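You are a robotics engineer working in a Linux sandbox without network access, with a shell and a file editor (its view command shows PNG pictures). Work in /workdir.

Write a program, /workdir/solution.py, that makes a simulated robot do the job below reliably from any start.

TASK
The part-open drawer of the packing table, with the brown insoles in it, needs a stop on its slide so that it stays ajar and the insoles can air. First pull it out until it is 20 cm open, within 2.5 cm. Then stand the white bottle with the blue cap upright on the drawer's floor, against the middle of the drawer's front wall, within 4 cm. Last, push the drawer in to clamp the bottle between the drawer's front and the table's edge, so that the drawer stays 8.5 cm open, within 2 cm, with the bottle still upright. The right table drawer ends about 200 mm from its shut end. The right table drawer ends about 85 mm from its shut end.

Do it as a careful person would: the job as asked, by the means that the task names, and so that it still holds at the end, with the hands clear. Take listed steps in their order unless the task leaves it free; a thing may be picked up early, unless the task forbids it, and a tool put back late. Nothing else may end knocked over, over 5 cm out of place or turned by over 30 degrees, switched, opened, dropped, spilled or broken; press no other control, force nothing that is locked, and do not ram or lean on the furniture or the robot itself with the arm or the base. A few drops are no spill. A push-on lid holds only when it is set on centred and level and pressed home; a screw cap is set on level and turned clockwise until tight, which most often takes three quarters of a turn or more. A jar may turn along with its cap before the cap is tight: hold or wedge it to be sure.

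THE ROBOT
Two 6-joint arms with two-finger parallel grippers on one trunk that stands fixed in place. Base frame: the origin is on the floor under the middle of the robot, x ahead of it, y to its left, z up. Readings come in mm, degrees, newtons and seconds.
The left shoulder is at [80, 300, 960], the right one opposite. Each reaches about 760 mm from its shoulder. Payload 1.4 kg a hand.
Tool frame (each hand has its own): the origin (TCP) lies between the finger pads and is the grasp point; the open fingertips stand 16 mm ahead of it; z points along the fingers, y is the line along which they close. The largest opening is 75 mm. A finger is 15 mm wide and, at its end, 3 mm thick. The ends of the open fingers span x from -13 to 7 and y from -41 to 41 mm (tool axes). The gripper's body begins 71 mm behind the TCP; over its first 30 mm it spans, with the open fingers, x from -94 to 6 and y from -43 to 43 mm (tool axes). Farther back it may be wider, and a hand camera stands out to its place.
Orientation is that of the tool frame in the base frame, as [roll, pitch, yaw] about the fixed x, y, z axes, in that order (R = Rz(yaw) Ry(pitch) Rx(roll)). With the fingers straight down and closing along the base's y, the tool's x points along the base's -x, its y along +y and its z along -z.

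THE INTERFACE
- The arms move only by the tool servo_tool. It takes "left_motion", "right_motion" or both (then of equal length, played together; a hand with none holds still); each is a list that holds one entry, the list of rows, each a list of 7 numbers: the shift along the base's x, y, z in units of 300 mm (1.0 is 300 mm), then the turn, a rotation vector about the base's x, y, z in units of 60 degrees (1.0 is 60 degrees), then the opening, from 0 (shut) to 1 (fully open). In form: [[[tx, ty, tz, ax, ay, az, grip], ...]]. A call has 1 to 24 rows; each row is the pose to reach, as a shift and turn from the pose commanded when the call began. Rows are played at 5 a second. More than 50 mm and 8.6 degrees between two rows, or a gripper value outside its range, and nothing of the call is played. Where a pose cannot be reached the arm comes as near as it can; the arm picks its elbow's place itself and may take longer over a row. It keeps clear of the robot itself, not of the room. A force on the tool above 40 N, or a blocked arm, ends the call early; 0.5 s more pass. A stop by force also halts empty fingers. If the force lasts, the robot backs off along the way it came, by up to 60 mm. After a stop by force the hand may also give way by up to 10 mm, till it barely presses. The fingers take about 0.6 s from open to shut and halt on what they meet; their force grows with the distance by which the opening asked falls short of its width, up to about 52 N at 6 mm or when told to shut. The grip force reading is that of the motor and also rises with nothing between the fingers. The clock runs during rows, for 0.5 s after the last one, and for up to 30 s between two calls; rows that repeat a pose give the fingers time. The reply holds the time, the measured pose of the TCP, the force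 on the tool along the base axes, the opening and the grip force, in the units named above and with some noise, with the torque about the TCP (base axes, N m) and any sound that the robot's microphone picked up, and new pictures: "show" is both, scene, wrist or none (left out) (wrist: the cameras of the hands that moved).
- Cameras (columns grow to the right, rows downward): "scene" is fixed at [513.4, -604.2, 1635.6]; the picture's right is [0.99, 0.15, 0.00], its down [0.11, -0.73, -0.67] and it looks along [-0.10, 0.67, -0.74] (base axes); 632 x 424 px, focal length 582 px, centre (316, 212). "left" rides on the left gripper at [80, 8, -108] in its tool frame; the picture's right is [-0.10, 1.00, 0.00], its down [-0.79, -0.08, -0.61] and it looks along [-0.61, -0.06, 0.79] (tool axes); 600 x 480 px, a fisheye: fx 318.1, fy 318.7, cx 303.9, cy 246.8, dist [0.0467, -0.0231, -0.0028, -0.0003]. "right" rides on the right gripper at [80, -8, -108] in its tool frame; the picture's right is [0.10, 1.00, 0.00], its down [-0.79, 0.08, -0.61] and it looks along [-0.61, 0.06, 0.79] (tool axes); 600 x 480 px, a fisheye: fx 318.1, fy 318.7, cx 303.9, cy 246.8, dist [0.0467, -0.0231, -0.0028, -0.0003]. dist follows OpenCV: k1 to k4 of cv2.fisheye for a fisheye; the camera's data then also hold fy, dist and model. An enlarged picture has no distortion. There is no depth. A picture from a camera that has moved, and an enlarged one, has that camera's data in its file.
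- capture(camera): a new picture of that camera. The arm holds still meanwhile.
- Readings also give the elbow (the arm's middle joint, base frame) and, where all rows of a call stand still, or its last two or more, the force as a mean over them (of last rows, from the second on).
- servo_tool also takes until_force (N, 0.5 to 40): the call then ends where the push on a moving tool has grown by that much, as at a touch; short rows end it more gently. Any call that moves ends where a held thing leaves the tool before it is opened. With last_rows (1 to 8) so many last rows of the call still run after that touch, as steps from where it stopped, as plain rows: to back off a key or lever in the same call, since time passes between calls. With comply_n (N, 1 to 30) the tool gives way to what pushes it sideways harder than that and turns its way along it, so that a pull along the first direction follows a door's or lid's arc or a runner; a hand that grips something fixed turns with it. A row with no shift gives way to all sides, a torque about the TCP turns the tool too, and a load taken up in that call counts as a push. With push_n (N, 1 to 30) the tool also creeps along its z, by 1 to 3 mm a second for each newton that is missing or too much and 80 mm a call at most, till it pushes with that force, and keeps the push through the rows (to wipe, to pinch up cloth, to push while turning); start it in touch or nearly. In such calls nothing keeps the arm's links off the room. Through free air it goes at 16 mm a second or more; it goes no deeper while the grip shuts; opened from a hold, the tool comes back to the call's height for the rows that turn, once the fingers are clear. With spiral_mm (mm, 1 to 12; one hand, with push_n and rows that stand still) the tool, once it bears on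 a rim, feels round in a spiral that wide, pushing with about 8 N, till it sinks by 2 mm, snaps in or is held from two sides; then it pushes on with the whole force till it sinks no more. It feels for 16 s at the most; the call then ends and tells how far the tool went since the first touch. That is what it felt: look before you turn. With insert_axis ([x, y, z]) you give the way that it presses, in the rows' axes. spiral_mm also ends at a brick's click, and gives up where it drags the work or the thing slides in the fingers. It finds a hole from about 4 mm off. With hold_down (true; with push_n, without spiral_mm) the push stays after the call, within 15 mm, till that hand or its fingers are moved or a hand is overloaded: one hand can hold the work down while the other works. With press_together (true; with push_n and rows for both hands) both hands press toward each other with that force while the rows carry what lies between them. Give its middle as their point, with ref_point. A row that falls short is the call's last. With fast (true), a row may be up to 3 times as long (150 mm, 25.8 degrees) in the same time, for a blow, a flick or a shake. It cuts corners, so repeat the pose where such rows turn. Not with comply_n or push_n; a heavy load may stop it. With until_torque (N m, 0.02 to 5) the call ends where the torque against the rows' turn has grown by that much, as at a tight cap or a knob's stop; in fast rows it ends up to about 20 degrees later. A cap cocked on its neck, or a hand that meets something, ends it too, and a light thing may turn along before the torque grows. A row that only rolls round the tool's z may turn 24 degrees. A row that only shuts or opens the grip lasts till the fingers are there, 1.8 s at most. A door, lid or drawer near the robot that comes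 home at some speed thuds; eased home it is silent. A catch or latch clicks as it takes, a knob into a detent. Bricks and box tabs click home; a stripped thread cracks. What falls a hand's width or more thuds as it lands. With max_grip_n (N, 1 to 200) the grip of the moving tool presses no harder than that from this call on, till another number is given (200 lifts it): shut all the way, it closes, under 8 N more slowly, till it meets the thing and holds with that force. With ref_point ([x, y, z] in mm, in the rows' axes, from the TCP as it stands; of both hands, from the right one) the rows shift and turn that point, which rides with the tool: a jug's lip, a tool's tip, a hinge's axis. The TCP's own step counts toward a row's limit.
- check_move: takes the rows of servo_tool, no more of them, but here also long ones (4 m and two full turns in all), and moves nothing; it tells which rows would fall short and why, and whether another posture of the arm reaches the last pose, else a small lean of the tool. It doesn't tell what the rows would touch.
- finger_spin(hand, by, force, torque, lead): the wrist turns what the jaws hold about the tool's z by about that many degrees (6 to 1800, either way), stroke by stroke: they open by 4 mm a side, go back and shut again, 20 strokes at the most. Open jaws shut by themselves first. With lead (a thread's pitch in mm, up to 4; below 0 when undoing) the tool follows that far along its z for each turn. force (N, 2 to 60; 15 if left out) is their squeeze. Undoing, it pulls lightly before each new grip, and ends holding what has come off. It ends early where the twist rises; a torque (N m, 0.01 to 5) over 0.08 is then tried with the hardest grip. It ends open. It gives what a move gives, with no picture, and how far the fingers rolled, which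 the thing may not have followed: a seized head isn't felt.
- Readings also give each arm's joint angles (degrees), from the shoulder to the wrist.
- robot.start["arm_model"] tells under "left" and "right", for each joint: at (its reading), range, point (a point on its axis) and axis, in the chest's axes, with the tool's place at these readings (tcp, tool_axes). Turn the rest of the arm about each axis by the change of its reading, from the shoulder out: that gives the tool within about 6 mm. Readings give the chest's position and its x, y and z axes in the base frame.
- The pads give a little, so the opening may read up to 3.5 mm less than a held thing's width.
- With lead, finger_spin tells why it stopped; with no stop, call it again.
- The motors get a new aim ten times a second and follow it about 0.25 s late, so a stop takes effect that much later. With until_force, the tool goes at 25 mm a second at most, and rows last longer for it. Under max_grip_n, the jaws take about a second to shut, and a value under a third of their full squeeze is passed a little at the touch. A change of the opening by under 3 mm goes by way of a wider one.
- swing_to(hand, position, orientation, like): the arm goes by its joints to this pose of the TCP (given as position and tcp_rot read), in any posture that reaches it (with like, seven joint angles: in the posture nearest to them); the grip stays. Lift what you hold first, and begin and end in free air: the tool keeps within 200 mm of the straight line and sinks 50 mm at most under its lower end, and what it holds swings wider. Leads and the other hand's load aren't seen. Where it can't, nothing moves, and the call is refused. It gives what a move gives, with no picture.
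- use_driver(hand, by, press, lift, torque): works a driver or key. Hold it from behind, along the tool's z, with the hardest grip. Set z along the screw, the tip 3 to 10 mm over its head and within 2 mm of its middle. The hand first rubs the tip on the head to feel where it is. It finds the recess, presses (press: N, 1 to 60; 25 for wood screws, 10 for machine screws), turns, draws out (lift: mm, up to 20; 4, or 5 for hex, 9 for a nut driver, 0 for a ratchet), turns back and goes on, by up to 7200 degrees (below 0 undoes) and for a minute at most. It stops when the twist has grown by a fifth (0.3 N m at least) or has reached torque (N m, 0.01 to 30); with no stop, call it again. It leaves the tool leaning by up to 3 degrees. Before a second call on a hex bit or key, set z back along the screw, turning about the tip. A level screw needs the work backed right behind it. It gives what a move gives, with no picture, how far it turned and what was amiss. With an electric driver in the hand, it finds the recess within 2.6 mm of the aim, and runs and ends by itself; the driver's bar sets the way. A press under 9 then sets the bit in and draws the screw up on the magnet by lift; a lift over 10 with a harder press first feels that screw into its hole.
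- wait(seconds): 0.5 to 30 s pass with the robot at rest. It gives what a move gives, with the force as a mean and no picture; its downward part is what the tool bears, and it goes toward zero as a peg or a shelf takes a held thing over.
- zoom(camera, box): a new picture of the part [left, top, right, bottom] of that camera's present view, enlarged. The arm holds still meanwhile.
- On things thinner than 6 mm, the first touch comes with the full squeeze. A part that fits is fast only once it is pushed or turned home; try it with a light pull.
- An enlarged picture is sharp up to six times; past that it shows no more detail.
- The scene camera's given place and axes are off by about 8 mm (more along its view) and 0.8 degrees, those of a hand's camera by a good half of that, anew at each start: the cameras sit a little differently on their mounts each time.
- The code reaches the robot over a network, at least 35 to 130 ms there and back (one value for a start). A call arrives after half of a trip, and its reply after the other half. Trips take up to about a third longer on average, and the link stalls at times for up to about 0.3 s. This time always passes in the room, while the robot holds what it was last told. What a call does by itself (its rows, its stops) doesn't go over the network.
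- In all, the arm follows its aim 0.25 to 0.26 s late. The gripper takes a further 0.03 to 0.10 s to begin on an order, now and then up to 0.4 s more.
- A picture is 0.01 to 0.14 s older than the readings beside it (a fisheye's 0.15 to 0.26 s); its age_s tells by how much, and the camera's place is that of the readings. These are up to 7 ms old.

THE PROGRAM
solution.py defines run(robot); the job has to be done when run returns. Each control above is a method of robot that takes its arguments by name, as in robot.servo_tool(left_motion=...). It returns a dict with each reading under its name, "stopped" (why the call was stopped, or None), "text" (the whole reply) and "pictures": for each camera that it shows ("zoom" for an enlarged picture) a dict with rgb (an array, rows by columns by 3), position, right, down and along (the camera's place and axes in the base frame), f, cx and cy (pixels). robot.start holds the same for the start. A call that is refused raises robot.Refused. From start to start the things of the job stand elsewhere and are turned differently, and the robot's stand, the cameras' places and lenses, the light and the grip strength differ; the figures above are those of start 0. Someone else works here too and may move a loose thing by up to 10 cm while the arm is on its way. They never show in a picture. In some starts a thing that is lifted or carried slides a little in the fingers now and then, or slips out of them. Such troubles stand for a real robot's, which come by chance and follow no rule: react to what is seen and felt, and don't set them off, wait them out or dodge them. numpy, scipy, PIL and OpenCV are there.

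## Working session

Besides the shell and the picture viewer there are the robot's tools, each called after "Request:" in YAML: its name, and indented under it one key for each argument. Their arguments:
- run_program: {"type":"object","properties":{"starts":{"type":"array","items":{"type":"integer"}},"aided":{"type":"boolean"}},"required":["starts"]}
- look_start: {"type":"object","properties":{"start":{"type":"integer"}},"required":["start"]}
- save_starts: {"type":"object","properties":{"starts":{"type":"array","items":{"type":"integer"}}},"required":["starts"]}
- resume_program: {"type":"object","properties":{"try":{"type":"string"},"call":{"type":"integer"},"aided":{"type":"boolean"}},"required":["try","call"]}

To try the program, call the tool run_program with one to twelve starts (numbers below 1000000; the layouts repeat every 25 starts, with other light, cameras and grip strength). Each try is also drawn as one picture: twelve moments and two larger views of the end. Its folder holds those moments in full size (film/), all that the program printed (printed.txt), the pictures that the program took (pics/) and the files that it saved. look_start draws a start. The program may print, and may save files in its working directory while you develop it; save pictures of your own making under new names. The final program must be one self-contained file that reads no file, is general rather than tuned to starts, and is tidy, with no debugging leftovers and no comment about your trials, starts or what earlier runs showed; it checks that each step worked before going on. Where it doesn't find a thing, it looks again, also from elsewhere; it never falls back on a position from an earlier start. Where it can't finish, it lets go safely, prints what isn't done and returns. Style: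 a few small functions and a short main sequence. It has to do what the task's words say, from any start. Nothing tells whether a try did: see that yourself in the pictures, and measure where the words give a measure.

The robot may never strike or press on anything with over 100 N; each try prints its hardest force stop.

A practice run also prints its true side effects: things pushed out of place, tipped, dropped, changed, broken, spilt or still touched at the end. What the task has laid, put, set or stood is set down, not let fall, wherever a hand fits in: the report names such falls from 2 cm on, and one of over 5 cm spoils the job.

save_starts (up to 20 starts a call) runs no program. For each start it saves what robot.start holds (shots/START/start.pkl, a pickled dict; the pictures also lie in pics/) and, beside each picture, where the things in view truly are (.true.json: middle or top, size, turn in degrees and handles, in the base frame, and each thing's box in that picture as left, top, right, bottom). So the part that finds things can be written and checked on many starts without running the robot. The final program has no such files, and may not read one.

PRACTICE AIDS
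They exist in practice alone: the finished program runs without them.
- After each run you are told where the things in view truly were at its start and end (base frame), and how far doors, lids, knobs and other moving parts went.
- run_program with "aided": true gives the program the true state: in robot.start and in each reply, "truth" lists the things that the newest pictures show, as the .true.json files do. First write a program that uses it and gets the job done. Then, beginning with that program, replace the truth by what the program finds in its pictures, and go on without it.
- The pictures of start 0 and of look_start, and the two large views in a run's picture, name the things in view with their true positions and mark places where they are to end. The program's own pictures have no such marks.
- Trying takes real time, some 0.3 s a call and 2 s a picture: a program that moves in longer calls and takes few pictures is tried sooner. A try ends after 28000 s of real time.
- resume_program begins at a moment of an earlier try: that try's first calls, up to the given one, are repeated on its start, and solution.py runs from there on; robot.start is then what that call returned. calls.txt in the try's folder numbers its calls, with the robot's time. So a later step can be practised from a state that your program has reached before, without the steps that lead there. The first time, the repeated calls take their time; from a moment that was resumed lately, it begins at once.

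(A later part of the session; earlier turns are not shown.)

```bash
cd /workdir && ls runs/028_start2 runs/028_start2/pics | head -80; cat dev/hook.py dev/watch.py dev/drop2.py; cut -c1-230 runs/028_start2/trace.txt | head -220
```

```text
runs/028_start2:
calls.txt
film
film.png
fits.pkl
log.pkl
pics
printed.txt
solution.py
trace.txt

runs/028_start2/pics:
000_left.json
000_left.png
000_right.json
000_right.png
000_scene.json
000_scene.png
001_scene.json
001_scene.png
002_right.json
002_right.png
003_left.json
003_left.png
008_left.json
008_left.png
019_left.json
019_left.png
024_scene.json
024_scene.png
028_left.json
028_left.png
031_left.json
031_left.png
033_left.json
033_left.png
036_left.json
036_left.png
051_scene.json
051_scene.png
052_right.json
052_right.png
053_left.json
053_left.png
054_scene.json
054_scene.png
059_left.json
059_left.png
063_left.json
063_left.png
065_left.json
065_left.png
068_left.json
068_left.png
081_right.json
081_right.png
084_right.json
084_right.png
086_right.json
086_right.png
090_right.json
090_right.png
105_right.json
105_right.png
109_scene.json
109_scene.png
110_right.json
110_right.png
111_left.json
111_left.png
112_scene.json
112_scene.png
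115_left.json
115_left.png
119_left.json
119_left.png
121_left.json
121_left.png
126_left.json
126_left.png


# ---- development only
import pickle
_F=open('trace.txt','w'); LOG=[]; TRUTH={}; FITS=[]
np.set_printoptions(precision=1,suppress=True,linewidth=200)
def say(*a):
    _F.write(' '.join(map(str,a))+'\n'); _F.flush()
def thing(r,name):
    return ([t for t in r.get('truth',[]) if t['name']==name]+[None])[0]
def brief(r):
    b,l,d=thing(r,'sole wash bottle'),thing(r,'lid'),thing(r,'right table drawer')
    return ' '.join([f"B{b['centre']} tilt {b['tilt']}" if b else '',f"cap{l['centre']}" if l else '',f"open {d['now']}" if d else ''])
class Spy:
    def __init__(s,robot): s._r=robot; s.start=robot.start; s.Refused=robot.Refused; s.n=0; LOG.append(('start',robot.start))
    def __getattr__(s,name):
        f=getattr(s._r,name)
        def g(**k):
            r=f(**k); s.n+=1
            if name=='servo_tool':
                for h in('left','right'):
                    if h+'_motion' in k:
                        m=np.array(k[h+'_motion'][0]); say(s.n,h[0].upper(),'t',r['time'],len(m),'d',m[-1,:3]*300,m[-1,3:6]*60,'->',r[h+'_position'],r[h+'_tcp_rot'],'F',r[h+'_ft_force'],'gap',r[h+'_finger_gap'],r[h+'_grip_force'],r['stopped'] or '')
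            elif name=='check_move': say(s.n,'check',r['text'][:150].replace('\n',' '))
            else: say(s.n,name,k,brief(r))
            if r.get('pictures'): LOG.append((s.n,r)); TRUTH['pic']=r; TRUTH['n']=s.n
            return r
        return g
def dump(): pickle.dump(LOG,open('log.pkl','wb')); pickle.dump(FITS,open('fits.pkl','wb'))
MODEL={'arm_model': {'left': {'at': [-0.08, 26.41, 0.0, 92.29, 62.09, 89.62, -0.32], 'range': [[-148.0, 173.0], [-88.0, 118.0], [0.0, 0.0], [2.0, 175.0], [-88.0, 88.0], [2.0, 178.0], [-118.0, 118.0]], 'point': [[60.0, 300.0, -40.9], [80.0, 300.0, 0.0], [80.0, 300.0, 0.0], [197.4, 300.2, 236.4], [441.1, 300.5, 171.4], [479.6, 300.6, 96.9], [439.6, 300.3, 62.1]], 'axis': [[0.0, 0.0, -1.0], [-0.0014, 1.0, 0.0], [0.0, 0.0, 0.0], [-0.0014, 1.0, 0.0], [-0.0014, 1.0, 0.0], [0.9999, 0.0014, -0.0137], [0.0137, 0.0066, 0.9999]], 'slides': [False, False, False, False, False, False, False], 'tcp': [393.9, 299.6, -68.3], 'tool_axes': [[-0.9999, 0.0041, 0.0137], [0.004, 1.0, -0.0067], [-0.0137, -0.0066, -0.9999]]}, 'right': {'at': [-0.11, 26.81, 0.0, 93.35, 60.58, 90.34, -0.24], 'range': [[-148.0, 173.0], [-88.0, 118.0], [0.0, 0.0], [2.0, 175.0], [-88.0, 88.0], [2.0, 178.0], [-118.0, 118.0]], 'point': [[60.0, -300.0, -40.9], [80.0, -300.0, 0.0], [80.0, -300.0, 0.0], [199.1, -300.2, 235.6], [441.1, -300.7, 164.4], [479.6, -300.8, 89.9], [439.6, -300.9, 55.1]], 'axis': [[0.0, 0.0, 1.0], [0.0019, 1.0, 0.0], [0.0, 0.0, 0.0], [0.0019, 1.0, 0.0], [0.0019, 1.0, 0.0], [-0.9999, 0.0019, 0.0129], [-0.0129, -0.0058, -0.9999]], 'slides': [False, False, False, False, False, False, False], 'tcp': [394.0, -301.8, -75.3], 'tool_axes': [[-0.9999, -0.0023, 0.0129], [-0.0024, 1.0, -0.0058], [-0.0129, -0.0058, -0.9999]]}}, 'chest position': [-0.1, -0.1, 959.8], 'chest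 axes': [[1.0, 0.0, 0.0], [0.0, 1.0, 0.0], [0.0, 0.0, 1.0]]}
def resumed(robot):
    robot=Spy(robot)
    if 'arm_model' not in robot.start or len(robot.start['pictures'])<3:
        g=[min(1,robot.start.get(h+'_finger_gap',75)/75) for h in('left','right')]
        robot.start={**MODEL,**robot.servo_tool(left_motion=[[[0,0,0,0,0,0,g[0]]]],right_motion=[[[0,0,0,0,0,0,g[1]]]],show='both')}
    return robot
def bearing(v): return np.degrees(np.arctan2(v[1],v[0]))
import time as _t, copy as _c, traceback as _tb
def _true():
    r=TRUTH.get('pic',{}); d,b,l=thing(r,'right table drawer'),thing(r,'sole wash bottle'),thing(r,'lid')
    D=d and Drawer([d['handles'][0][0]+51,d['handles'][0][1],704,0,d['now']])
    B=b and l and Bottle([*l['centre'],*(np.array(l['centre'])-b['centre'])],D)
    return D,B
_bf=best_fit
def best_fit(*a,**k):
    r=_bf(*a,**k); TRUTH['score']=round(float(r[1]),2); TRUTH['pose']=r[0]; return r
def _wrap(name):
    f=globals()[name]
    def g(*a,**k):
        t=_t.process_time(); TRUTH['score']=None
        if name in('fit_drawer','fit_bottle','search_bottle'): v0=a[0]; rec=dict(n=TRUTH.get('n'),fn=name,place=v0.place,axes=v0.axes,pivot=v0.pivot,slack=v0.slack,free=np.packbits(v0.free>.5),drawer=a[1].pose,guess=a[2] if name=='fit_bottle' else None)
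        else: say('>>',name,*[x for x in a if isinstance(x,(int,float))])
        r=f(*a,**k); D,B=_true(); t=round(_t.process_time()-t,1)
        if name=='fit_drawer': say('   drawer',TRUTH['score'],r and r.pose,'err',r and D and r.pose-D.pose,'fix',TRUTH['pose'][5:],t,'s')
        elif name in('fit_bottle','search_bottle'):
            say('  ',name,TRUTH['score'],r and f'cap {a[1].local(r.cap)} foot {a[1].local(r.foot)} tilt {r.tilt:.0f}',*(['| true cap',D.local(B.cap),'foot',D.local(B.foot),'abs err',r and r.cap-B.cap] if D and B else []),t,'s')
        elif name=='plan_grasp': say('   pose',r[0] and (r[0].hand,'yaw',round(bearing(r[1][:,2])),'dip',round(-np.degrees(np.arcsin(r[1][2,2]))),'y_z',round(float(r[1][2,1]),2),'room',round(float(clearance(a[1].drawer,pinch(a[1],r[1]),r[1],75*jaw_opening(a[1]))))),t,'s')
        elif name=='stands': say('>>','yes' if r else 'no')
        if name in('fit_drawer','fit_bottle','search_bottle'): FITS.append({**rec,'pose':TRUTH.get('pose'),'score':TRUTH['score'],'ok':r is not None})
        return r
    globals()[name]=g
for _n in 'fit_drawer fit_bottle search_bottle plan_grasp slide close_in raise_upright carry_in line_up lower let_go find_bottle stands'.split(): _wrap(_n)
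_run=run
def run(robot):
    robot=resumed(robot)
    try: _run(robot)
    except Exception: print(_tb.format_exc()[-900:])
    finally: dump()
# deliberate drop while moving, during the first carry
_carry=carry_in; _DROPS=[1]
def carry_in(arm,drawer,on_table):
    if not _DROPS[0]: return _carry(arm,drawer,on_table)
    _DROPS[0]-=1; rng=np.random.default_rng(int(abs(arm.tcp).sum()*1000)+SEED)
    a=arm.tcp+30*UP; b=np.r_[drawer.point([70,0,0])[:2],a[2]+10]
    arm.move(a,pace=20,within=10,tries=2); way=b-arm.tcp; n=int(np.linalg.norm(way)/20)+1; k=int(rng.integers(*SPAN))
    rows=[[*map(float,way*(i+1)/n/300),0,0,0,.6 if i>=k else 0] for i in range(min(n,k+3))]
    say('>> DROP',k); arm.read(arm.robot.servo_tool(**{arm.hand+'_motion':[rows]})); arm.grip(.7); arm.grip(0)
SEED=2; SPAN=(1,6)
1 capture {'camera': 'scene'} B[661.0, 36.0, 919.0] tilt 0 cap[661.0, 36.0, 993.0] open 140.0
   drawer 0.41 [467.5  84.9 694.2  -0.4 141.9] err [-15.5   4.9  -9.8  -0.4   1.9] fix [ 0.3  0.2 -0.2] 0.5 s
2 capture {'camera': 'right'} B[661.0, 36.0, 919.0] tilt 0 cap[661.0, 36.0, 993.0] open 140.0
   drawer 0.3 [484.3  81.6 700.6  -0.3 137.7] err [ 1.3  1.6 -3.4 -0.3 -2.3] fix [-0.1 -2.   3. ] 0.8 s
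3 capture {'camera': 'left'} B[661.0, 36.0, 919.0] tilt 0 cap[661.0, 36.0, 993.0] open 140.0
   drawer 0.45 [481.2  78.5 701.3  -0.3 139.4] err [-1.8 -1.5 -2.7 -0.3 -0.6] fix [ 3.3 -0.2 -3.9] 0.7 s
>> slide 200.0
4 L t 7.5 14 d [  -7.7 -182.9   19.4] [  1.1 -27.7 -91.1] -> [388.9, 119.0, 901.3] [160.6, 15.8, 84.7] F [-0.6, 1.7, -0.1] gap 41.0 0.0 
5 L t 8.6 3 d [  1.   -2.1 -42.5] [-0.3 -0.4 -0.5] -> [391.8, 115.3, 864.7] [159.3, 16.4, 83.8] F [0.6, -0.7, 0.7] gap 41.0 0.2 
6 L t 9.6 2 d [-1.9  1.6 -5.9] [ 0.4  0.8 -0. ] -> [390.0, 116.4, 860.0] [160.1, 16.2, 83.8] F [-0.1, -1.2, 1.9] gap 41.0 0.0 
7 capture {'camera': 'left'} B[661.0, 36.0, 919.0] tilt 0 cap[661.0, 36.0, 993.0] open 140.0
   drawer 0.4 [478.6  78.  700.3  -0.2 140.2] err [-4.4 -2.  -3.7 -0.2  0.2] fix [ 3.1 -3.1 -2.3] 0.8 s
8 L t 12.7 8 d [  37.6  -38.2 -119.7] [0.2 0.1 0.2] -> [424.6, 79.6, 738.9] [160.9, 15.9, 83.7] F [-1.6, 1.8, 1.3] gap 41.0 0.0 
9 L t 14.4 5 d [0. 0. 0.] [0. 0. 0.] -> [428.5, 78.3, 741.1] [160.5, 17.1, 86.3] F [-2.0, 1.1, 1.8] gap 12.0 51.0 
10 L t 16.4 7 d [-59.8   0.3   0. ] [0. 0. 0.] -> [383.8, 77.4, 740.2] [158.1, 17.3, 86.2] F [6.9, -1.5, -0.5] gap 11.8 50.8 
11 L t 17.6 3 d [-15.1   1.2   0.9] [0. 0. 0.] -> [367.8, 77.1, 740.3] [158.1, 17.2, 86.2] F [6.0, -2.0, -0.7] gap 11.8 51.1 
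12 L t 18.6 2 d [12.  -0.1  0. ] [0. 0. 0.] -> [368.3, 77.6, 740.1] [159.3, 17.3, 86.5] F [-3.4, 1.9, 0.3] gap 11.8 51.0 
13 L t 20.3 5 d [0. 0. 0.] [0. 0. 0.] -> [364.8, 80.1, 738.3] [160.3, 16.1, 84.5] F [-1.8, 2.1, 0.9] gap 40.8 0.0 
14 L t 21.9 5 d [-40.3  38.2 117.5] [ 0.  -0.1 -0.4] -> [326.5, 115.3, 851.9] [160.4, 15.8, 83.8] F [2.4, -1.6, -1.3] gap 40.8 0.0 
15 L t 22.9 2 d [-2.   3.   3.9] [-0.3 -0.2  0.3] -> [324.2, 118.0, 855.9] [160.4, 15.9, 83.8] F [2.7, -2.7, -0.9] gap 40.8 0.0 
16 capture {'camera': 'left'} B[661.0, 36.0, 919.0] tilt 0 cap[661.0, 36.0, 993.0] open 200.2
   drawer 0.42 [417.5  77.3 699.   -0.2 200.3] err [-5.5 -2.7 -5.  -0.2  0.1] fix [ 3.  -3.2 -2.3] 0.8 s
17 L t 24.9 3 d [ 0.   0.  48.1] [0. 0. 0.] -> [321.3, 121.1, 901.6] [160.9, 15.5, 83.9] F [1.2, -1.0, -2.0] gap 40.8 0.1 
18 L t 28.3 14 d [ 76.3 178.7 -17. ] [-1.  26.8 91.5] -> [397.9, 299.8, 889.8] [179.2, 0.8, 179.1] F [-5.3, 0.3, -0.8] gap 40.8 0.0 
19 L t 29.3 2 d [-0.3  0.  -5.2] [-0.3  0.7  0.4] -> [397.7, 299.8, 886.9] [179.4, 0.4, 179.4] F [-2.4, 0.1, 0.9] gap 40.8 0.1 
>> find_bottle
20 capture {'camera': 'scene'} B[661.0, 36.0, 919.0] tilt 0 cap[661.0, 36.0, 993.0] open 200.2
   drawer 0.45 [413.3  84.9 696.3  -0.2 201.1] err [-9.7  4.9 -7.7 -0.2  0.9] fix [ 0.5 -0.1 -0.1] 0.6 s
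   search_bottle 0.45 cap [238.8 -42.6 289. ] foot [238.1 -43.1 136. ] tilt 0 | true cap [238. -44. 289.] foot [238. -44. 136.] abs err [-9.1  5.3 -7.6] 1.2 s
>> plan_grasp
   pose ('left', 'yaw', -20, 'dip', 20, 'y_z', 0.0, 'room', 101) 1.1 s
>> close_in
21 L t 35.1 11 d [ 147.1 -219.5  136.2] [-13.  -68.7 -17.3] -> [544.4, 82.9, 1027.7] [-177.0, 70.0, 163.2] F [-0.2, 0.9, 2.3] gap 74.9 0.1 
22 L t 36.0 2 d [ 0.4 -2.6 -4.6] [ 1.  -0.3 -0.4] -> [544.7, 79.6, 1023.1] [-179.7, 69.9, 160.1] F [0.1, 0.1, 1.7] gap 74.9 0.1 
23 capture {'camera': 'left'} B[661.0, 36.0, 919.0] tilt 0 cap[661.0, 36.0, 993.0] open 200.2
   drawer 0.2 None err None fix [ 2.8 -0.6  0.5] 0.8 s
   search_bottle 0.4 cap [235.6 -45.2 291.5] foot [235.4 -55.8 138.9] tilt 4 | true cap [238. -44. 289.] foot [238. -44. 136.] abs err [-5.4 -3.5 -0.2] 2.6 s
>> plan_grasp
   pose ('left', 'yaw', -20, 'dip', 20, 'y_z', 0.0, 'room', 104) 0.1 s
24 L t 40.8 3 d [ 21.4 -14.6   0.6] [ 0.1 -0.1  0.2] -> [564.7, 66.1, 1021.8] [179.3, 70.3, 159.2] F [-3.6, 2.9, -0.5] gap 74.9 0.0 
25 capture {'camera': 'left'} B[661.0, 36.0, 919.0] tilt 0 cap[661.0, 36.0, 993.0] open 200.2
   fit_bottle 0.41 cap [238.8 -45.4 291. ] foot [234.3 -54.8 138.3] tilt 4 | true cap [238. -44. 289.] foot [238. -44. 136.] abs err [-2.2 -3.7 -0.8] 1.6 s
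26 L t 43.9 4 d [ 53.2 -18.9 -17.5] [-0.1  0.4  0.1] -> [618.4, 44.3, 1003.9] [179.0, 69.8, 159.1] F [-4.6, 0.5, 0.8] gap 74.9 0.2 
27 capture {'camera': 'left'} B[661.0, 36.0, 919.0] tilt 0 cap[661.0, 36.0, 993.0] open 200.2
   fit_bottle 0.41 cap [242.2 -39.4 290.3] foot [236.6 -48.4 137.6] tilt 4 | true cap [238. -44. 289.] foot [238. -44. 136.] abs err [ 1.3  2.2 -1.5] 1.6 s
28 L t 47.0 4 d [ 42.7  -5.7 -15.7] [-0.4 -0.1 -0. ] -> [660.5, 38.1, 989.9] [179.8, 70.1, 159.9] F [-5.4, 1.6, -0.1] gap 74.9 0.1 
29 capture {'camera': 'left'} B[661.0, 36.0, 919.0] tilt 0 cap[661.0, 36.0, 993.0] open 200.2
   fit_bottle 0.38 cap [243.1 -36.8 291.7] foot [237.8 -46.1 139.1] tilt 4 | true cap [238. -44. 289.] foot [238. -44. 136.] abs err [ 2.1  4.8 -0. ] 1.5 s
30 L t 49.5 2 d [ 1.5  3.2 -0.2] [-0.   0.1 -0.1] -> [662.5, 41.6, 989.3] [-179.9, 70.1, 160.3] F [-4.5, 2.0, -1.0] gap 74.9 0.1 
31 L t 51.5 5 d [0. 0. 0.] [0. 0. 0.] -> [662.4, 41.2, 989.4] [-179.4, 70.1, 160.4] F [-1.1, -0.4, 0.1] gap 31.0 50.8 
32 L t 52.7 3 d [ 0.  0. 30.] [0. 0. 0.] -> [656.1, 43.8, 992.3] [179.8, 65.9, 159.6] F [-7.9, 3.6, -4.6] gap 31.0 50.5 
33 L t 53.9 3 d [ 6.3 -2.6 27.1] [0. 0. 0.] -> [662.8, 40.9, 1020.8] [179.8, 66.0, 159.6] F [-7.1, 3.7, -4.2] gap 31.0 51.2 
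>> DROP 2
34 L t 55.5 5 d [-95.9  20.9   4.8] [0. 0. 0.] -> [575.6, 60.7, 1038.0] [178.7, 68.2, 158.8] F [9.1, -4.3, 0.8] gap 45.1 0.1 
35 L t 57.2 5 d [0. 0. 0.] [0. 0. 0.] -> [575.2, 60.7, 1039.0] [178.8, 68.4, 158.8] F [4.7, -2.0, 0.3] gap 52.1 0.1 
36 L t 59.2 5 d [0. 0. 0.] [0. 0. 0.] -> [575.0, 60.7, 1039.3] [179.0, 68.4, 158.9] F [5.2, -2.5, 1.0] gap 0.0 35.0 
>> let_go
37 L t 61.2 5 d [0. 0. 0.] [0. 0. 0.] -> [574.9, 60.6, 1039.5] [179.1, 68.4, 159.1] F [2.2, -1.2, -0.1] gap 67.2 0.0 
38 L t 62.8 5 d [-26.2   9.5  61. ] [0. 0. 0.] -> [549.1, 72.7, 1099.2] [179.5, 68.6, 159.3] F [0.9, 1.0, -2.0] gap 67.2 0.1 
39 L t 65.6 11 d [-151.5  227.1 -214.6] [12.7 67.6 17.7] -> [396.6, 295.2, 896.4] [179.6, 2.1, -179.9] F [-0.3, -1.3, 1.0] gap 67.2 0.1 
40 L t 66.5 2 d [  1.    4.6 -11.8] [ 0.1  2.  -0.6] -> [393.3, 299.7, 881.5] [179.4, -1.0, 179.5] F [-3.3, -1.3, -0.5] gap 67.2 0.2 
41 capture {'camera': 'scene'} B[612.0, 59.0, 919.0] tilt 0 cap[612.0, 59.0, 993.0] open 200.2
   drawer 0.43 [418.6  83.6 699.   -0.6 200.3] err [-4.4  3.6 -5.  -0.6  0.1] fix [ 0.4 -0.1 -0.4] 0.6 s
42 capture {'camera': 'right'} B[612.0, 59.0, 919.0] tilt 0 cap[612.0, 59.0, 993.0] open 200.2
   drawer 0.3 [426.1  79.7 702.4  -0.6 198.9] err [ 3.1 -0.3 -1.6 -0.6 -1.3] fix [-0.2 -2.7  2.8] 0.8 s
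43 capture {'camera': 'left'} B[612.0, 59.0, 919.0] tilt 0 cap[612.0, 59.0, 993.0] open 200.2
   drawer 0.48 [419.   79.  702.2  -0.5 199.1] err [-4.  -1.  -1.8 -0.5 -1.1] fix [ 3.1 -0.4 -4.4] 0.7 s
>> find_bottle
44 capture {'camera': 'scene'} B[612.0, 59.0, 919.0] tilt 0 cap[612.0, 59.0, 993.0] open 200.2
   drawer 0.44 [413.6  86.1 696.3  -0.4 201.4] err [-9.4  6.1 -7.7 -0.4  1.2] fix [ 0.5 -0.1 -0.3] 0.5 s
   search_bottle 0.42 cap [189.1 -18.5 288.9] foot [188.9 -19.1 135.9] tilt 0 | true cap [189. -21. 289.] foot [189. -21. 136.] abs err [-9.5  7.2 -7.8] 1.1 s
>> plan_grasp
   pose ('left', 'yaw', -20, 'dip', 30, 'y_z', 0.0, 'room', 136) 1.1 s
>> close_in
45 L t 73.8 2 d [ 0.   0.  22.5] [0. 0. 0.] -> [392.2, 299.8, 896.6] [179.5, -2.0, 179.2] F [0.8, -0.4, -2.5] gap 74.9 0.0 
46 L t 76.7 10 d [ 111.  -197.5  145.6] [-11.7 -61.2 -17.5] -> [509.8, 101.1, 1045.6] [180.0, 60.5, 160.1] F [5.4, -2.1, 3.0] gap 74.9 0.0 
< truncated lines 235-240 >
..., 134) 0.1 s
49 L t 81.4 3 d [ 21.  -16.5  -1.6] [-0.1 -0.1 -0.1] -> [522.3, 88.8, 1047.5] [179.9, 61.1, 159.7] F [-2.5, 2.1, -2.5] gap 74.9 0.1 
50 L t 82.4 2 d [ 3.5 -2.1 -7.9] [0.3 1.  0.2] -> [526.2, 87.5, 1038.5] [179.7, 59.7, 159.7] F [-4.1, 2.2, -2.2] gap 74.9 0.1 
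51 capture {'camera': 'left'} B[612.0, 59.0, 919.0] tilt 0 cap[612.0, 59.0, 993.0] open 200.2
   fit_bottle 0.41 cap [191.8 -18.6 285.9] foot [182.2 -27.3 133.4] tilt 5 | true cap [189. -21. 289.] foot [189. -21. 136.] abs err [-1.6 -4.1 -1.5] 1.5 s
52 L t 85.4 4 d [ 46.  -18.7 -27.6] [-0.2 -0.2  0. ] -> [570.3, 68.5, 1010.0] [179.8, 59.1, 160.0] F [-5.3, 1.9, -1.0] gap 74.9 0.0 
53 capture {'camera': 'left'} B[612.0, 59.0, 919.0] tilt 0 cap[612.0, 59.0, 993.0] open 200.2
   fit_bottle 0.39 cap [194.  -12.9 286.1] foot [185.5 -22.3 133.7] tilt 5 | true cap [189. -21. 289.] foot [189. -21. 136.] abs err [ 0.7  1.5 -1.3] 1.5 s
54 L t 88.4 4 d [ 40.7  -7.4 -21.3] [-0.4 -0.8 -0.2] -> [609.2, 60.7, 987.8] [-179.4, 60.1, 160.9] F [-5.3, 2.0, -0.1] gap 74.9 0.0 
55 capture {'camera': 'left'} B[612.0, 59.0, 919.0] tilt 0 cap[612.0, 59.0, 993.0] open 200.2
   fit_bottle 0.41 cap [195.6 -10.4 287.2] foot [187.8 -19.7 134.7] tilt 5 | true cap [189. -21. 289.] foot [189. -21. 136.] abs err [ 2.3  4.1 -0.2] 1.6 s
56 L t 91.0 2 d [3.4 2.9 2. ] [ 0.3 -0.  -0.4] -> [614.5, 61.2, 992.3] [179.8, 60.8, 159.8] F [-5.2, 1.7, -1.1] gap 74.9 0.1 
57 L t 92.0 2 d [-1.9  2.4 -2.5] [0.2 0.8 0. ] -> [614.5, 62.8, 991.6] [-179.8, 60.5, 159.8] F [-4.0, 0.7, 0.9] gap 74.9 0.0 
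58 L t 93.0 2 d [-1.9  0.8 -1.8] [0.3 0.4 0.4] -> [613.9, 63.4, 989.9] [-179.7, 60.3, 160.1] F [1.9, -1.9, 1.5] gap 74.9 0.0 
59 L t 95.0 5 d [0. 0. 0.] [0. 0. 0.] -> [613.9, 63.4, 989.8] [-179.9, 60.2, 159.9] F [-0.8, 1.5, -0.1] gap 31.0 50.7 
>> carry_in
60 L t 96.2 3 d [ 0.   0.  30.1] [0. 0. 0.] -> [602.8, 67.3, 993.3] [179.6, 55.7, 159.4] F [-6.4, 2.2, -4.3] gap 31.0 51.3 
61 L t 97.4 3 d [11.1 -3.9 26.6] [-1.8 -4.1  0.1] -> [615.5, 62.6, 1019.2] [-179.6, 59.9, 160.2] F [4.4, -1.6, -0.3] gap 31.0 51.4 
62 L t 99.6 8 d [-126.5   15.7   10.7] [ 0.  -0.3 -5. ] -> [492.5, 81.5, 1027.0] [-179.8, 59.3, 155.6] F [3.9, -2.2, -0.8] gap 31.0 51.0 
63 L t 101.8 8 d [  -3.5   -3.2 -128.1] [-0.3 -0.8 -0.6] -> [485.0, 79.9, 907.6] [-179.9, 60.9, 154.7] F [0.6, 1.1, 0.8] gap 31.0 51.1 
>> line_up
64 R t 105.2 14 d [ 68.6 208.7  22.6] [ 26.  -25.3  86.6] -> [462.1, -94.8, 910.3] [-179.8, 31.8, -91.0] F [-5.9, -1.5, -0.7] gap 74.9 0.1 
65 R t 106.2 2 d [ 0.4  3.4 -3.1] [0.2 0.2 0.6] -> [461.6, -92.3, 906.9] [179.9, 31.7, -90.6] F [-3.8, -1.1, -0.6] gap 74.9 0.0 
66 capture {'camera': 'right'} B[485.0, 81.0, 837.0] tilt 1 cap[484.0, 81.0, 911.0] open 200.2
   drawer 0.26 [417.4  79.7 701.3  -0.5 195.8] err [-5.6 -0.3 -2.7 -0.5 -4.4] fix [ 0.6 -1.6  2.5] 0.9 s
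   fit_bottle 0.26 cap [ 66.7  -4.3 207.2] foot [61.1 -3.6 54.3] tilt 2 | true cap [ 61.   1. 207.] foot [63.1  1.  54. ] abs err [ 0.1 -6.3 -2.4] 1.5 s
67 L t 110.4 6 d [-21.8  -1.3 -24.3] [-0.3 -2.1  0. ] -> [464.3, 77.4, 883.8] [178.3, 63.1, 152.5] F [-0.3, -0.3, 0.1] gap 31.0 50.7 
68 capture {'camera': 'right'} B[467.0, 78.0, 814.0] tilt 3 cap[464.0, 79.0, 888.0] open 200.2
   fit_bottle 0.24 cap [ 45.3  -5.1 183.8] foot [45.8 -5.1 30.8] tilt 0 | true cap [ 41.  -1. 184.] foot [47.2 -3.1 31.1] abs err [-1.3 -4.8 -2.8] 1.6 s
69 L t 113.3 3 d [-12.3   1.3  -8.8] [0.  0.2 0. ] -> [451.3, 79.6, 872.2] [178.1, 62.8, 152.3] F [0.2, 0.7, -0.3] gap 31.0 51.0 
70 capture {'camera': 'right'} B[454.0, 81.0, 802.0] tilt 3 cap[451.0, 81.0, 877.0] open 200.2
   fit_bottle 0.22 cap [ 31.2 -14.7 180.7] foot [ 28.6 -18.8  27.8] tilt 2 | true cap [ 28.   1. 173.] foot [34.1  1.  20.1] abs err [ -2.6 -16.3   5. ] 1.6 s
71 L t 116.1 3 d [-3.2 -0.9 -9.8] [ 1.5 -1.  -0. ] -> [449.1, 79.0, 868.1] [175.1, 64.0, 149.8] F [0.6, 0.1, 0.9] gap 31.0 51.2 
72 L t 117.1 2 d [-1.  -0.3 -5.7] [ 0.9  0.7 -0.2] -> [449.2, 79.4, 864.0] [173.1, 63.5, 148.4] F [-0.8, 1.3, -0.6] gap 31.0 51.1 
73 capture {'camera': 'right'} B[455.0, 83.0, 795.0] tilt 5 cap[449.0, 81.0, 869.0] open 200.3
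   fit_bottle 0.22 cap [ 30.5 -17.8 176.3] foot [ 29.3 -25.4  23.5] tilt 3 | true cap [ 26.   1. 165.] foot [38.4  5.1 12.6] abs err [ -1.3 -19.4   8.7] 1.6 s
>> lower 19.213305270034624
74 L t 120.1 4 d [-0.  -0.  -9.6] [0. 0. 0.] -> [450.1, 78.2, 855.2] [173.1, 63.3, 148.2] F [0.6, 0.7, 0.2] gap 31.0 51.1 
75 L t 121.3 3 d [-0.  -0.  -5.2] [0. 0. 0.] -> [451.8, 77.1, 853.3] [173.1, 63.9, 148.2] F [-1.0, 0.5, 1.9] gap 31.0 50.8 
76 L t 122.5 3 d [-0.  -0.  -4.3] [0. 0. 0.] -> [454.2, 76.0, 853.1] [173.1, 64.9, 148.3] F [-1.1, 1.1, 2.0] gap 31.0 51.1 
77 L t 123.7 3 d [-0.  -0.  -4.2] [0. 0. 0.] -> [455.9, 74.4, 853.0] [173.1, 65.6, 148.2] F [-0.6, 0.9, 3.6] gap 31.0 51.4 
78 L t 124.9 3 d [-0.  -0.  -4.1] [0. 0. 0.] -> [457.4, 73.7, 853.0] [173.1, 66.3, 148.3] F [-0.6, 0.6, 3.3] gap 31.0 50.6 
79 L t 126.0 3 d [-0.  -0.  -4.1] [0. 0. 0.] -> [459.4, 72.2, 852.9] [173.1, 67.2, 148.3] F [0.1, 0.3, 4.7] gap 31.0 50.9 
80 L t 127.2 3 d [-0.  -0.  -4.1] [0. 0. 0.] -> [461.4, 71.4, 852.6] [173.0, 68.1, 148.1] F [-0.5, -0.1, 5.2] gap 31.0 51.4 
81 L t 128.2 2 d [-0.  -0.  -3.9] [0. 0. 0.] -> [463.0, 70.0, 852.6] [172.9, 68.9, 148.1] F [0.1, 0.5, 4.5] gap 31.0 50.5 
>> let_go
82 L t 130.0 5 d [0. 0. 0.] [0. 0. 0.] -> [460.2, 71.6, 845.4] [172.9, 67.6, 148.0] F [0.6, -0.2, 2.5] gap 67.9 0.0 
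83 L t 131.6 5 d [-25.3  11.4  61.3] [0. 0. 0.] -> [432.9, 85.0, 895.0] [172.6, 66.0, 147.4] F [3.1, -1.5, -2.1] gap 67.9 0.0 
84 L t 134.4 11 d [-35.3 214.8 -10.4] [13.  65.4 24.5] -> [395.3, 295.1, 887.6] [179.7, 0.1, 179.7] F [-4.3, 0.0, -1.4] gap 67.9 0.0 
85 L t 135.3 2 d [ 2.3  4.7 -3. ] [ 0.2 -0.  -0.2] -> [395.7, 300.3, 884.4] [179.7, -0.3, 179.6] F [-2.2, 0.0, 0.3] gap 67.9 0.1 
86 capture {'camera': 'right'} B[491.0, 69.0, 783.0] tilt 0 cap[491.0, 69.0, 857.0] open 200.3
>> stands
   drawer 0.3 [418.1  77.  701.7  -0.5 197.4] err [-4.9 -3.  -2.3 -0.5 -2.9] fix [ 1.2 -1.9  2.3] 0.8 s
   fit_bottle 0.08 None | true cap [ 68. -11. 153.] foot [ 68. -11.   0.] abs err None 1.4 s
>> no
87 R t 141.0 14 d [ -67.7 -207.8  -22.3] [-25.8  25.  -86.6] -> [395.7, -294.0, 882.4] [179.8, 0.1, -178.4] F [-4.9, 0.7, -1.1] gap 74.9 0.1 
88 R t 142.0 2 d [-1.8 -6.1  2.2] [-0.7  0.9 -1.2] -> [394.3, -300.4, 884.8] [-179.5, -0.6, -179.9] F [-3.8, -0.2, 0.1] gap 74.9 0.0 
89 capture {'camera': 'scene'} B[491.0, 69.0, 783.0] tilt 0 cap[491.0, 69.0, 857.0] open 200.3
   drawer 0.47 [408.9  85.1 699.8  -0.2 202.1] err [-14.1   5.1  -4.2  -0.2   1.8] fix [ 0.6  0.2 -0.1] 0.5 s
90 capture {'camera': 'right'} B[491.0, 69.0, 783.0] tilt 0 cap[491.0, 69.0, 857.0] open 200.3
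   drawer 0.31 [422.9  78.9 702.3  -0.1 199.8] err [-0.1 -1.1 -1.7 -0.1 -0.5] fix [-0.1 -2.7  3.6] 0.8 s
91 capture {'camera': 'left'} B[491.0, 69.0, 783.0] tilt 0 cap[491.0, 69.0, 857.0] open 200.3
   drawer 0.48 [421.4  79.  702.7  -0.1 199.2] err [-1.6 -1.  -1.3 -0.1 -1.1] fix [ 3.1 -0.4 -4. ] 0.8 s
>> find_bottle
92 capture {'camera': 'scene'} B[491.0, 69.0, 783.0] tilt 0 cap[491.0, 69.0, 857.0] open 200.3
   drawer 0.47 [413.8  84.2 697.7  -0.1 200.6] err [-9.2  4.2 -6.3 -0.1  0.3] fix [ 0.6 -0.2 -0.1] 0.5 s
   search_bottle 0.37 cap [ 66.2  -8.9 152. ] foot [ 65.6 -10.1  -1. ] tilt 1 | true cap [ 68. -11. 153.] foot [ 68. -11.   0.] abs err [-11.    6.3  -7.3] 1.0 s
>> plan_grasp
   pose ('left', 'yaw', -20, 'dip', 30, 'y_z', 0.0, 'room', 16) 0.9 s
>> close_in
93 L t 150.4 10 d [ -15.  -188.9   22.3] [-11.  -59.6 -17.9] -> [382.4, 116.2, 907.5] [-179.8, 60.3, 160.6] F [0.4, 1.1, 1.2] gap 74.9 0.0 
94 L t 151.4 2 d [-1.7 -4.8 -0.8] [ 0.2  0.2 -0.4] -> [379.8, 111.9, 905.7] [179.4, 60.1, 159.3] F [-0.9, 1.6, -0.4] gap 74.9 0.2 
95 capture {'camera': 'left'} B[491.0, 69.0, 783.0] tilt 0 cap[491.0, 69.0, 857.0] open 200.3
   drawer 0.5 [423.   78.  700.1  -0.1 199.3] err [-0.  -2.  -3.9 -0.1 -1. ] fix [ 4.1 -2.3  0.9] 0.7 s
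   search_bottle 0.4 cap [ 65.4 -10.3 155.4] foot [63.3 -9.1  2.4] tilt 1 | true cap [ 68. -11. 153.] foot [ 68. -11.   0.] abs err [-2.7 -1.4 -1.6] 1.2 s
>> plan_grasp
   pose ('left', 'yaw', -30, 'dip', 30, 'y_z', 0.0, 'room', 16) 0.1 s
96 L t 154.6 3 d [32.  -0.1 -3.3] [-0.2  0.2 -9.8] -> [409.6, 112.2, 898.6] [-180.0, 59.4, 150.2] F [-2.3, 1.2, 1.0] gap 74.9 0.1 
97 L t 155.6 2 d [ 2.2 -0.4  3.8] [-0.3 -0.5 -0.2] -> [411.9, 111.6, 901.4] [179.9, 59.9, 149.8] F [-2.1, 0.4, -0.1] gap 74.9 0.0 
98 capture {'camera': 'left'} B[491.0, 69.0, 783.0] tilt 0 cap[491.0, 69.0, 857.0] open 200.3
   fit_bottle 0.4 cap [ 62.8 -11.7 157. ] foot [ 57.8 -21.6   4.4] tilt 4 | true cap [ 68. -11. 153.] foot [ 68. -11.   0.] abs err [-5.3 -2.8  0.1] 1.4 s
99 L t 158.4 4 d [ 38.5 -25.  -24.9] [-0.1 -0.1  0.1] -> [450.8, 88.0, 877.3] [179.9, 59.9, 149.6] F [-3.9, 1.3, 2.1] gap 74.9 0.0 
100 capture {'camera': 'left'} B[491.0, 69.0, 783.0] tilt 0 cap[491.0, 69.0, 857.0] open 200.3
   fit_bottle 0.4 cap [ 65.1 -11.8 155.7] foot [ 57.4 -20.6   3.2] tilt 4 | true cap [ 68. -11. 153.] foot [ 68. -11.   0.] abs err [-2.9 -2.9 -1.2] 1.5 s
101 L t 161.3 4 d [ 35.8 -21.  -24.5] [-0.1 -0.1  0.3] -> [487.3, 66.2, 855.9] [179.9, 60.0, 150.0] F [-2.2, 2.6, 2.3] gap 74.9 0.1 
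102 L t 162.3 2 d [-0.7  0.8 -3.1] [-0.   0.  -0.1] -> [488.1, 65.9, 856.1] [179.9, 60.4, 150.0] F [-1.2, 0.1, 1.4] gap 74.9 0.1 
103 L t 163.3 2 d [-1.5  1.1 -3.3] [ 0.2  0.4 -0.1] -> [488.7, 65.9, 855.2] [179.8, 60.7, 149.9] F [-1.4, 0.6, 3.2] gap 74.9 0.0 
104 capture {'camera': 'left'} B[491.0, 69.0, 783.0] tilt 0 cap[491.0, 69.0, 857.0] open 200.3
   fit_bottle 0.41 cap [ 67.   -9.5 155.2] foot [ 58.6 -17.8   2.7] tilt 4 | true cap [ 68. -11. 153.] foot [ 68. -11.   0.] abs err [-1.  -0.6 -1.7] 1.5 s
105 L t 165.9 2 d [-0.2  3.4 -2.9] [ 0.3  0.7 -0.1] -> [488.9, 67.6, 852.2] [-179.9, 60.3, 150.2] F [-1.1, 0.6, 1.3] gap 74.9 0.0 
106 L t 167.9 5 d [0. 0. 0.] [0. 0. 0.] -> [488.7, 67.3, 852.1] [-179.8, 60.3, 150.2] F [-0.7, 0.5, 1.1] gap 30.5 50.9 
>> carry_in
107 L t 169.1 3 d [ 0.   0.  35.1] [0. 0. 0.] -> [471.5, 76.7, 855.8] [-179.5, 54.5, 150.5] F [0.1, 0.1, -6.1] gap 30.5 50.9 
108 L t 170.3 3 d [17.2 -9.4 31.4] [-2.7 -5.1 -0. ] -> [494.5, 64.3, 889.4] [-179.9, 61.2, 150.1] F [-0.1, -0.5, -4.1] gap 10.1 0.1 
>> let_go
109 L t 172.3 5 d [0. 0. 0.] [0. 0. 0.] -> [500.7, 61.2, 902.9] [179.9, 63.7, 150.0] F [1.4, -0.4, -1.7] gap 67.7 0.1 
110 L t 173.9 5 d [-23.3  13.4  63.3] [0. 0. 0.] -> [479.7, 74.4, 967.9] [-180.0, 64.6, 150.1] F [-2.2, 1.0, -2.2] gap 67.7 0.0 
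111 L t 176.7 11 d [-82.1 225.4 -83.3] [17.5 62.8 26.5] -> [399.8, 297.4, 896.9] [179.9, 1.1, 179.4] F [-2.5, -0.4, -0.5] gap 67.7 0.1 
112 L t 177.6 2 d [ -2.2   2.4 -12.3] [0.4 1.  0.1] -> [398.1, 299.2, 887.0] [179.5, 0.4, 179.5] F [-0.2, -0.3, 1.6] gap 67.7 0.0 
113 capture {'camera': 'scene'} B[510.0, 69.0, 783.0] tilt 0 cap[510.0, 69.0, 857.0] open 200.3
   drawer 0.47 [408.6  84.7 699.3  -0.1 202.1] err [-14.4   4.7  -4.7  -0.1   1.8] fix [ 0.6  0.1 -0.1] 0.6 s
114 capture {'camera': 'right'} B[510.0, 69.0, 783.0] tilt 0 cap[510.0, 69.0, 857.0] open 200.3
   drawer 0.3 [422.3  79.2 702.2  -0.1 200. ] err [-0.7 -0.8 -1.8 -0.1 -0.3] fix [-0.1 -2.7  3.6] 0.8 s
115 capture {'camera': 'left'} B[510.0, 69.0, 783.0] tilt 0 cap[510.0, 69.0, 857.0] open 200.3
   drawer 0.47 [421.3  78.7 702.8  -0.  199.2] err [-1.7 -1.3 -1.2 -0.  -1.1] fix [ 3.  -0.4 -3.9] 0.8 s
>> find_bottle
116 capture {'camera': 'scene'} B[510.0, 69.0, 783.0] tilt 0 cap[510.0, 69.0, 857.0] open 200.3
   drawer 0.47 [413.6  84.1 697.9  -0.1 200.6] err [-9.4  4.1 -6.1 -0.1  0.3] fix [ 0.6 -0.2 -0. ] 0.5 s
   search_bottle 0.35 cap [ 85.8 -10.3 153.4] foot [ 86.9 -13.2   0.5] tilt 1 | true cap [ 87. -11. 153.] foot [ 87. -11.   0.] abs err [-10.5   4.7  -5.7] 1.1 s
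>> plan_grasp
   pose ('left', 'yaw', -20, 'dip', 30, 'y_z', 0.0, 'room', 15) 1.1 s
>> close_in
117 L t 186.7 10 d [   2.1 -189.3   21.3] [-11.1 -58.8 -18. ] -> [398.2, 113.1, 900.7] [-179.9, 59.1, 160.4] F [1.2, -0.2, 0.1] gap 74.6 0.1 
118 L t 187.6 2 d [ 2.  -3.2  7.6] [-0.3 -0.9 -0.3] -> [397.8, 111.1, 902.4] [179.5, 59.4, 159.7] F [1.0, 2.2, -0.1] gap 74.6 0.0 
119 capture {'camera': 'left'} B[510.0, 69.0, 783.0] tilt 0 cap[510.0, 69.0, 857.0] open 200.3
   drawer 0.49 [423.1  75.6 702.1  -0.  199.2] err [ 0.1 -4.4 -1.9 -0.  -1.1] fix [ 4.  -1.7  0.7] 0.8 s
   search_bottle 0.43 cap [ 82.9  -9.1 155.4] foot [83.6 -8.6  2.4] tilt 0 | true cap [ 87. -11. 153.] foot [ 87. -11.   0.] abs err [-4.  -2.6  0.5] 2.1 s
>> plan_grasp
   pose ('left', 'yaw', -20, 'dip', 30, 'y_z', 0.0, 'room', 17) 0.1 s
120 L t 191.8 3 d [ 25.1 -14.4   2.1] [-0.4 -0.5 -0.1] -> [422.8, 94.8, 912.1] [-179.8, 60.9, 160.1] F [-1.5, 1.2, 1.0] gap 74.6 0.0 
121 L t 192.8 2 d [ 0.1  1.9 -7.6] [0.4 0.8 0.1] -> [422.8, 96.8, 904.2] [179.5, 59.8, 159.5] F [-1.5, 0.2, 1.3] gap 74.6 0.0 
122 capture {'camera': 'left'} B[510.0, 69.0, 783.0] tilt 0 cap[510.0, 69.0, 857.0] open 200.3
   fit_bottle 0.44 cap [ 82.1 -10.3 152.8] foot [ 77.1 -20.3   0.2] tilt 4 | true cap [ 87. -11. 153.] foot [ 87. -11.   0.] abs err [-4.8 -3.8 -2.1] 1.8 s
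123 L t 196.0 4 d [ 44.2 -17.6 -29.8] [-0.3 -0.1  0.1] -> [465.4, 80.7, 874.4] [-179.6, 59.8, 160.6] F [-3.9, 1.6, 0.6] gap 74.6 0.0 
124 capture {'camera': 'left'} B[510.0, 69.0, 783.0] tilt 0 cap[510.0, 69.0, 857.0] open 200.3
   fit_bottle 0.43 cap [ 86.8  -8.2 153.8] foot [ 78.1 -17.5   1.3] tilt 5 | true cap [ 87. -11. 153.] foot [ 87. -11.   0.] abs err [-0.1 -1.7 -1.1] 1.7 s
125 L t 199.2 4 d [ 42.8 -12.8 -21.6] [ 0.1 -0.3 -0.3] -> [509.3, 66.7, 852.7] [180.0, 60.0, 160.0] F [-3.8, 0.7, 1.8] gap 74.6 0.1 
126 capture {'camera': 'left'} B[510.0, 69.0, 783.0] tilt 0 cap[510.0, 69.0, 857.0] open 200.3
   fit_bottle 0.43 cap [ 87.3  -5.4 153.1] foot [ 79.4 -14.6   0.6] tilt 5 | true cap [ 87. -11. 153.] foot [ 87. -11.   0.] abs err [ 0.5  1.2 -1.8] 1.7 s
127 L t 201.9 2 d [-0.5  4.1 -0.5] [-0. -0.  0.] -> [511.7, 69.4, 853.4] [-179.9, 60.2, 160.0] F [-1.6, 0.1, 1.0] gap 74.6 0.2 
128 L t 202.9 2 d [-2.9  1.4 -1.2] [0.1 0.2 0.1] -> [509.7, 69.7, 851.8] [-179.9, 60.3, 160.0] F [0.8, -0.2, 1.3] gap 74.6 0.1 
129 L t 204.9 5 d [0. 0. 0.] [0. 0. 0.] -> [509.1, 68.5, 851.8] [-178.9, 60.5, 160.7] F [1.2, -0.3, -0.6] gap 30.5 51.3 
>> carry_in
130 L t 206.1 3 d [ 0.  0. 35.] [0. 0. 0.] -> [495.2, 76.3, 857.8] [179.4, 55.4, 159.1] F [-0.4, -0.7, -6.1] gap 30.5 50.8 
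131 L t 207.3 3 d [13.9 -7.8 29. ] [-2.6 -4.5  0.2] -> [509.2, 69.2, 882.5] [-179.6, 59.8, 160.0] F [0.5, 0.0, -5.1] gap 30.5 51.1 
132 L t 208.5 3 d [-17.9   9.5  14.3] [-0.6 -0.5 -4.9] -> [496.1, 74.9, 906.7] [-177.3, 61.7, 157.7] F [3.1, -2.4, -3.4] gap 30.5 51.1 
133 L t 209.5 2 d [-4.8  3.8 -9.9] [ 1.2  0.8 -0.6] -> [491.2, 78.7, 898.8] [-179.1, 60.6, 155.2] F [2.5, -2.2, -3.2] gap 30.5 50.4 
134 L t 210.4 2 d [ 0.1 -0.  -2. ] [-0.   0.1  0.3] -> [489.9, 79.7, 896.7] [-179.0, 60.6, 155.4] F [2.3, -2.0, -1.6] gap 30.5 51.6 
>> line_up
```

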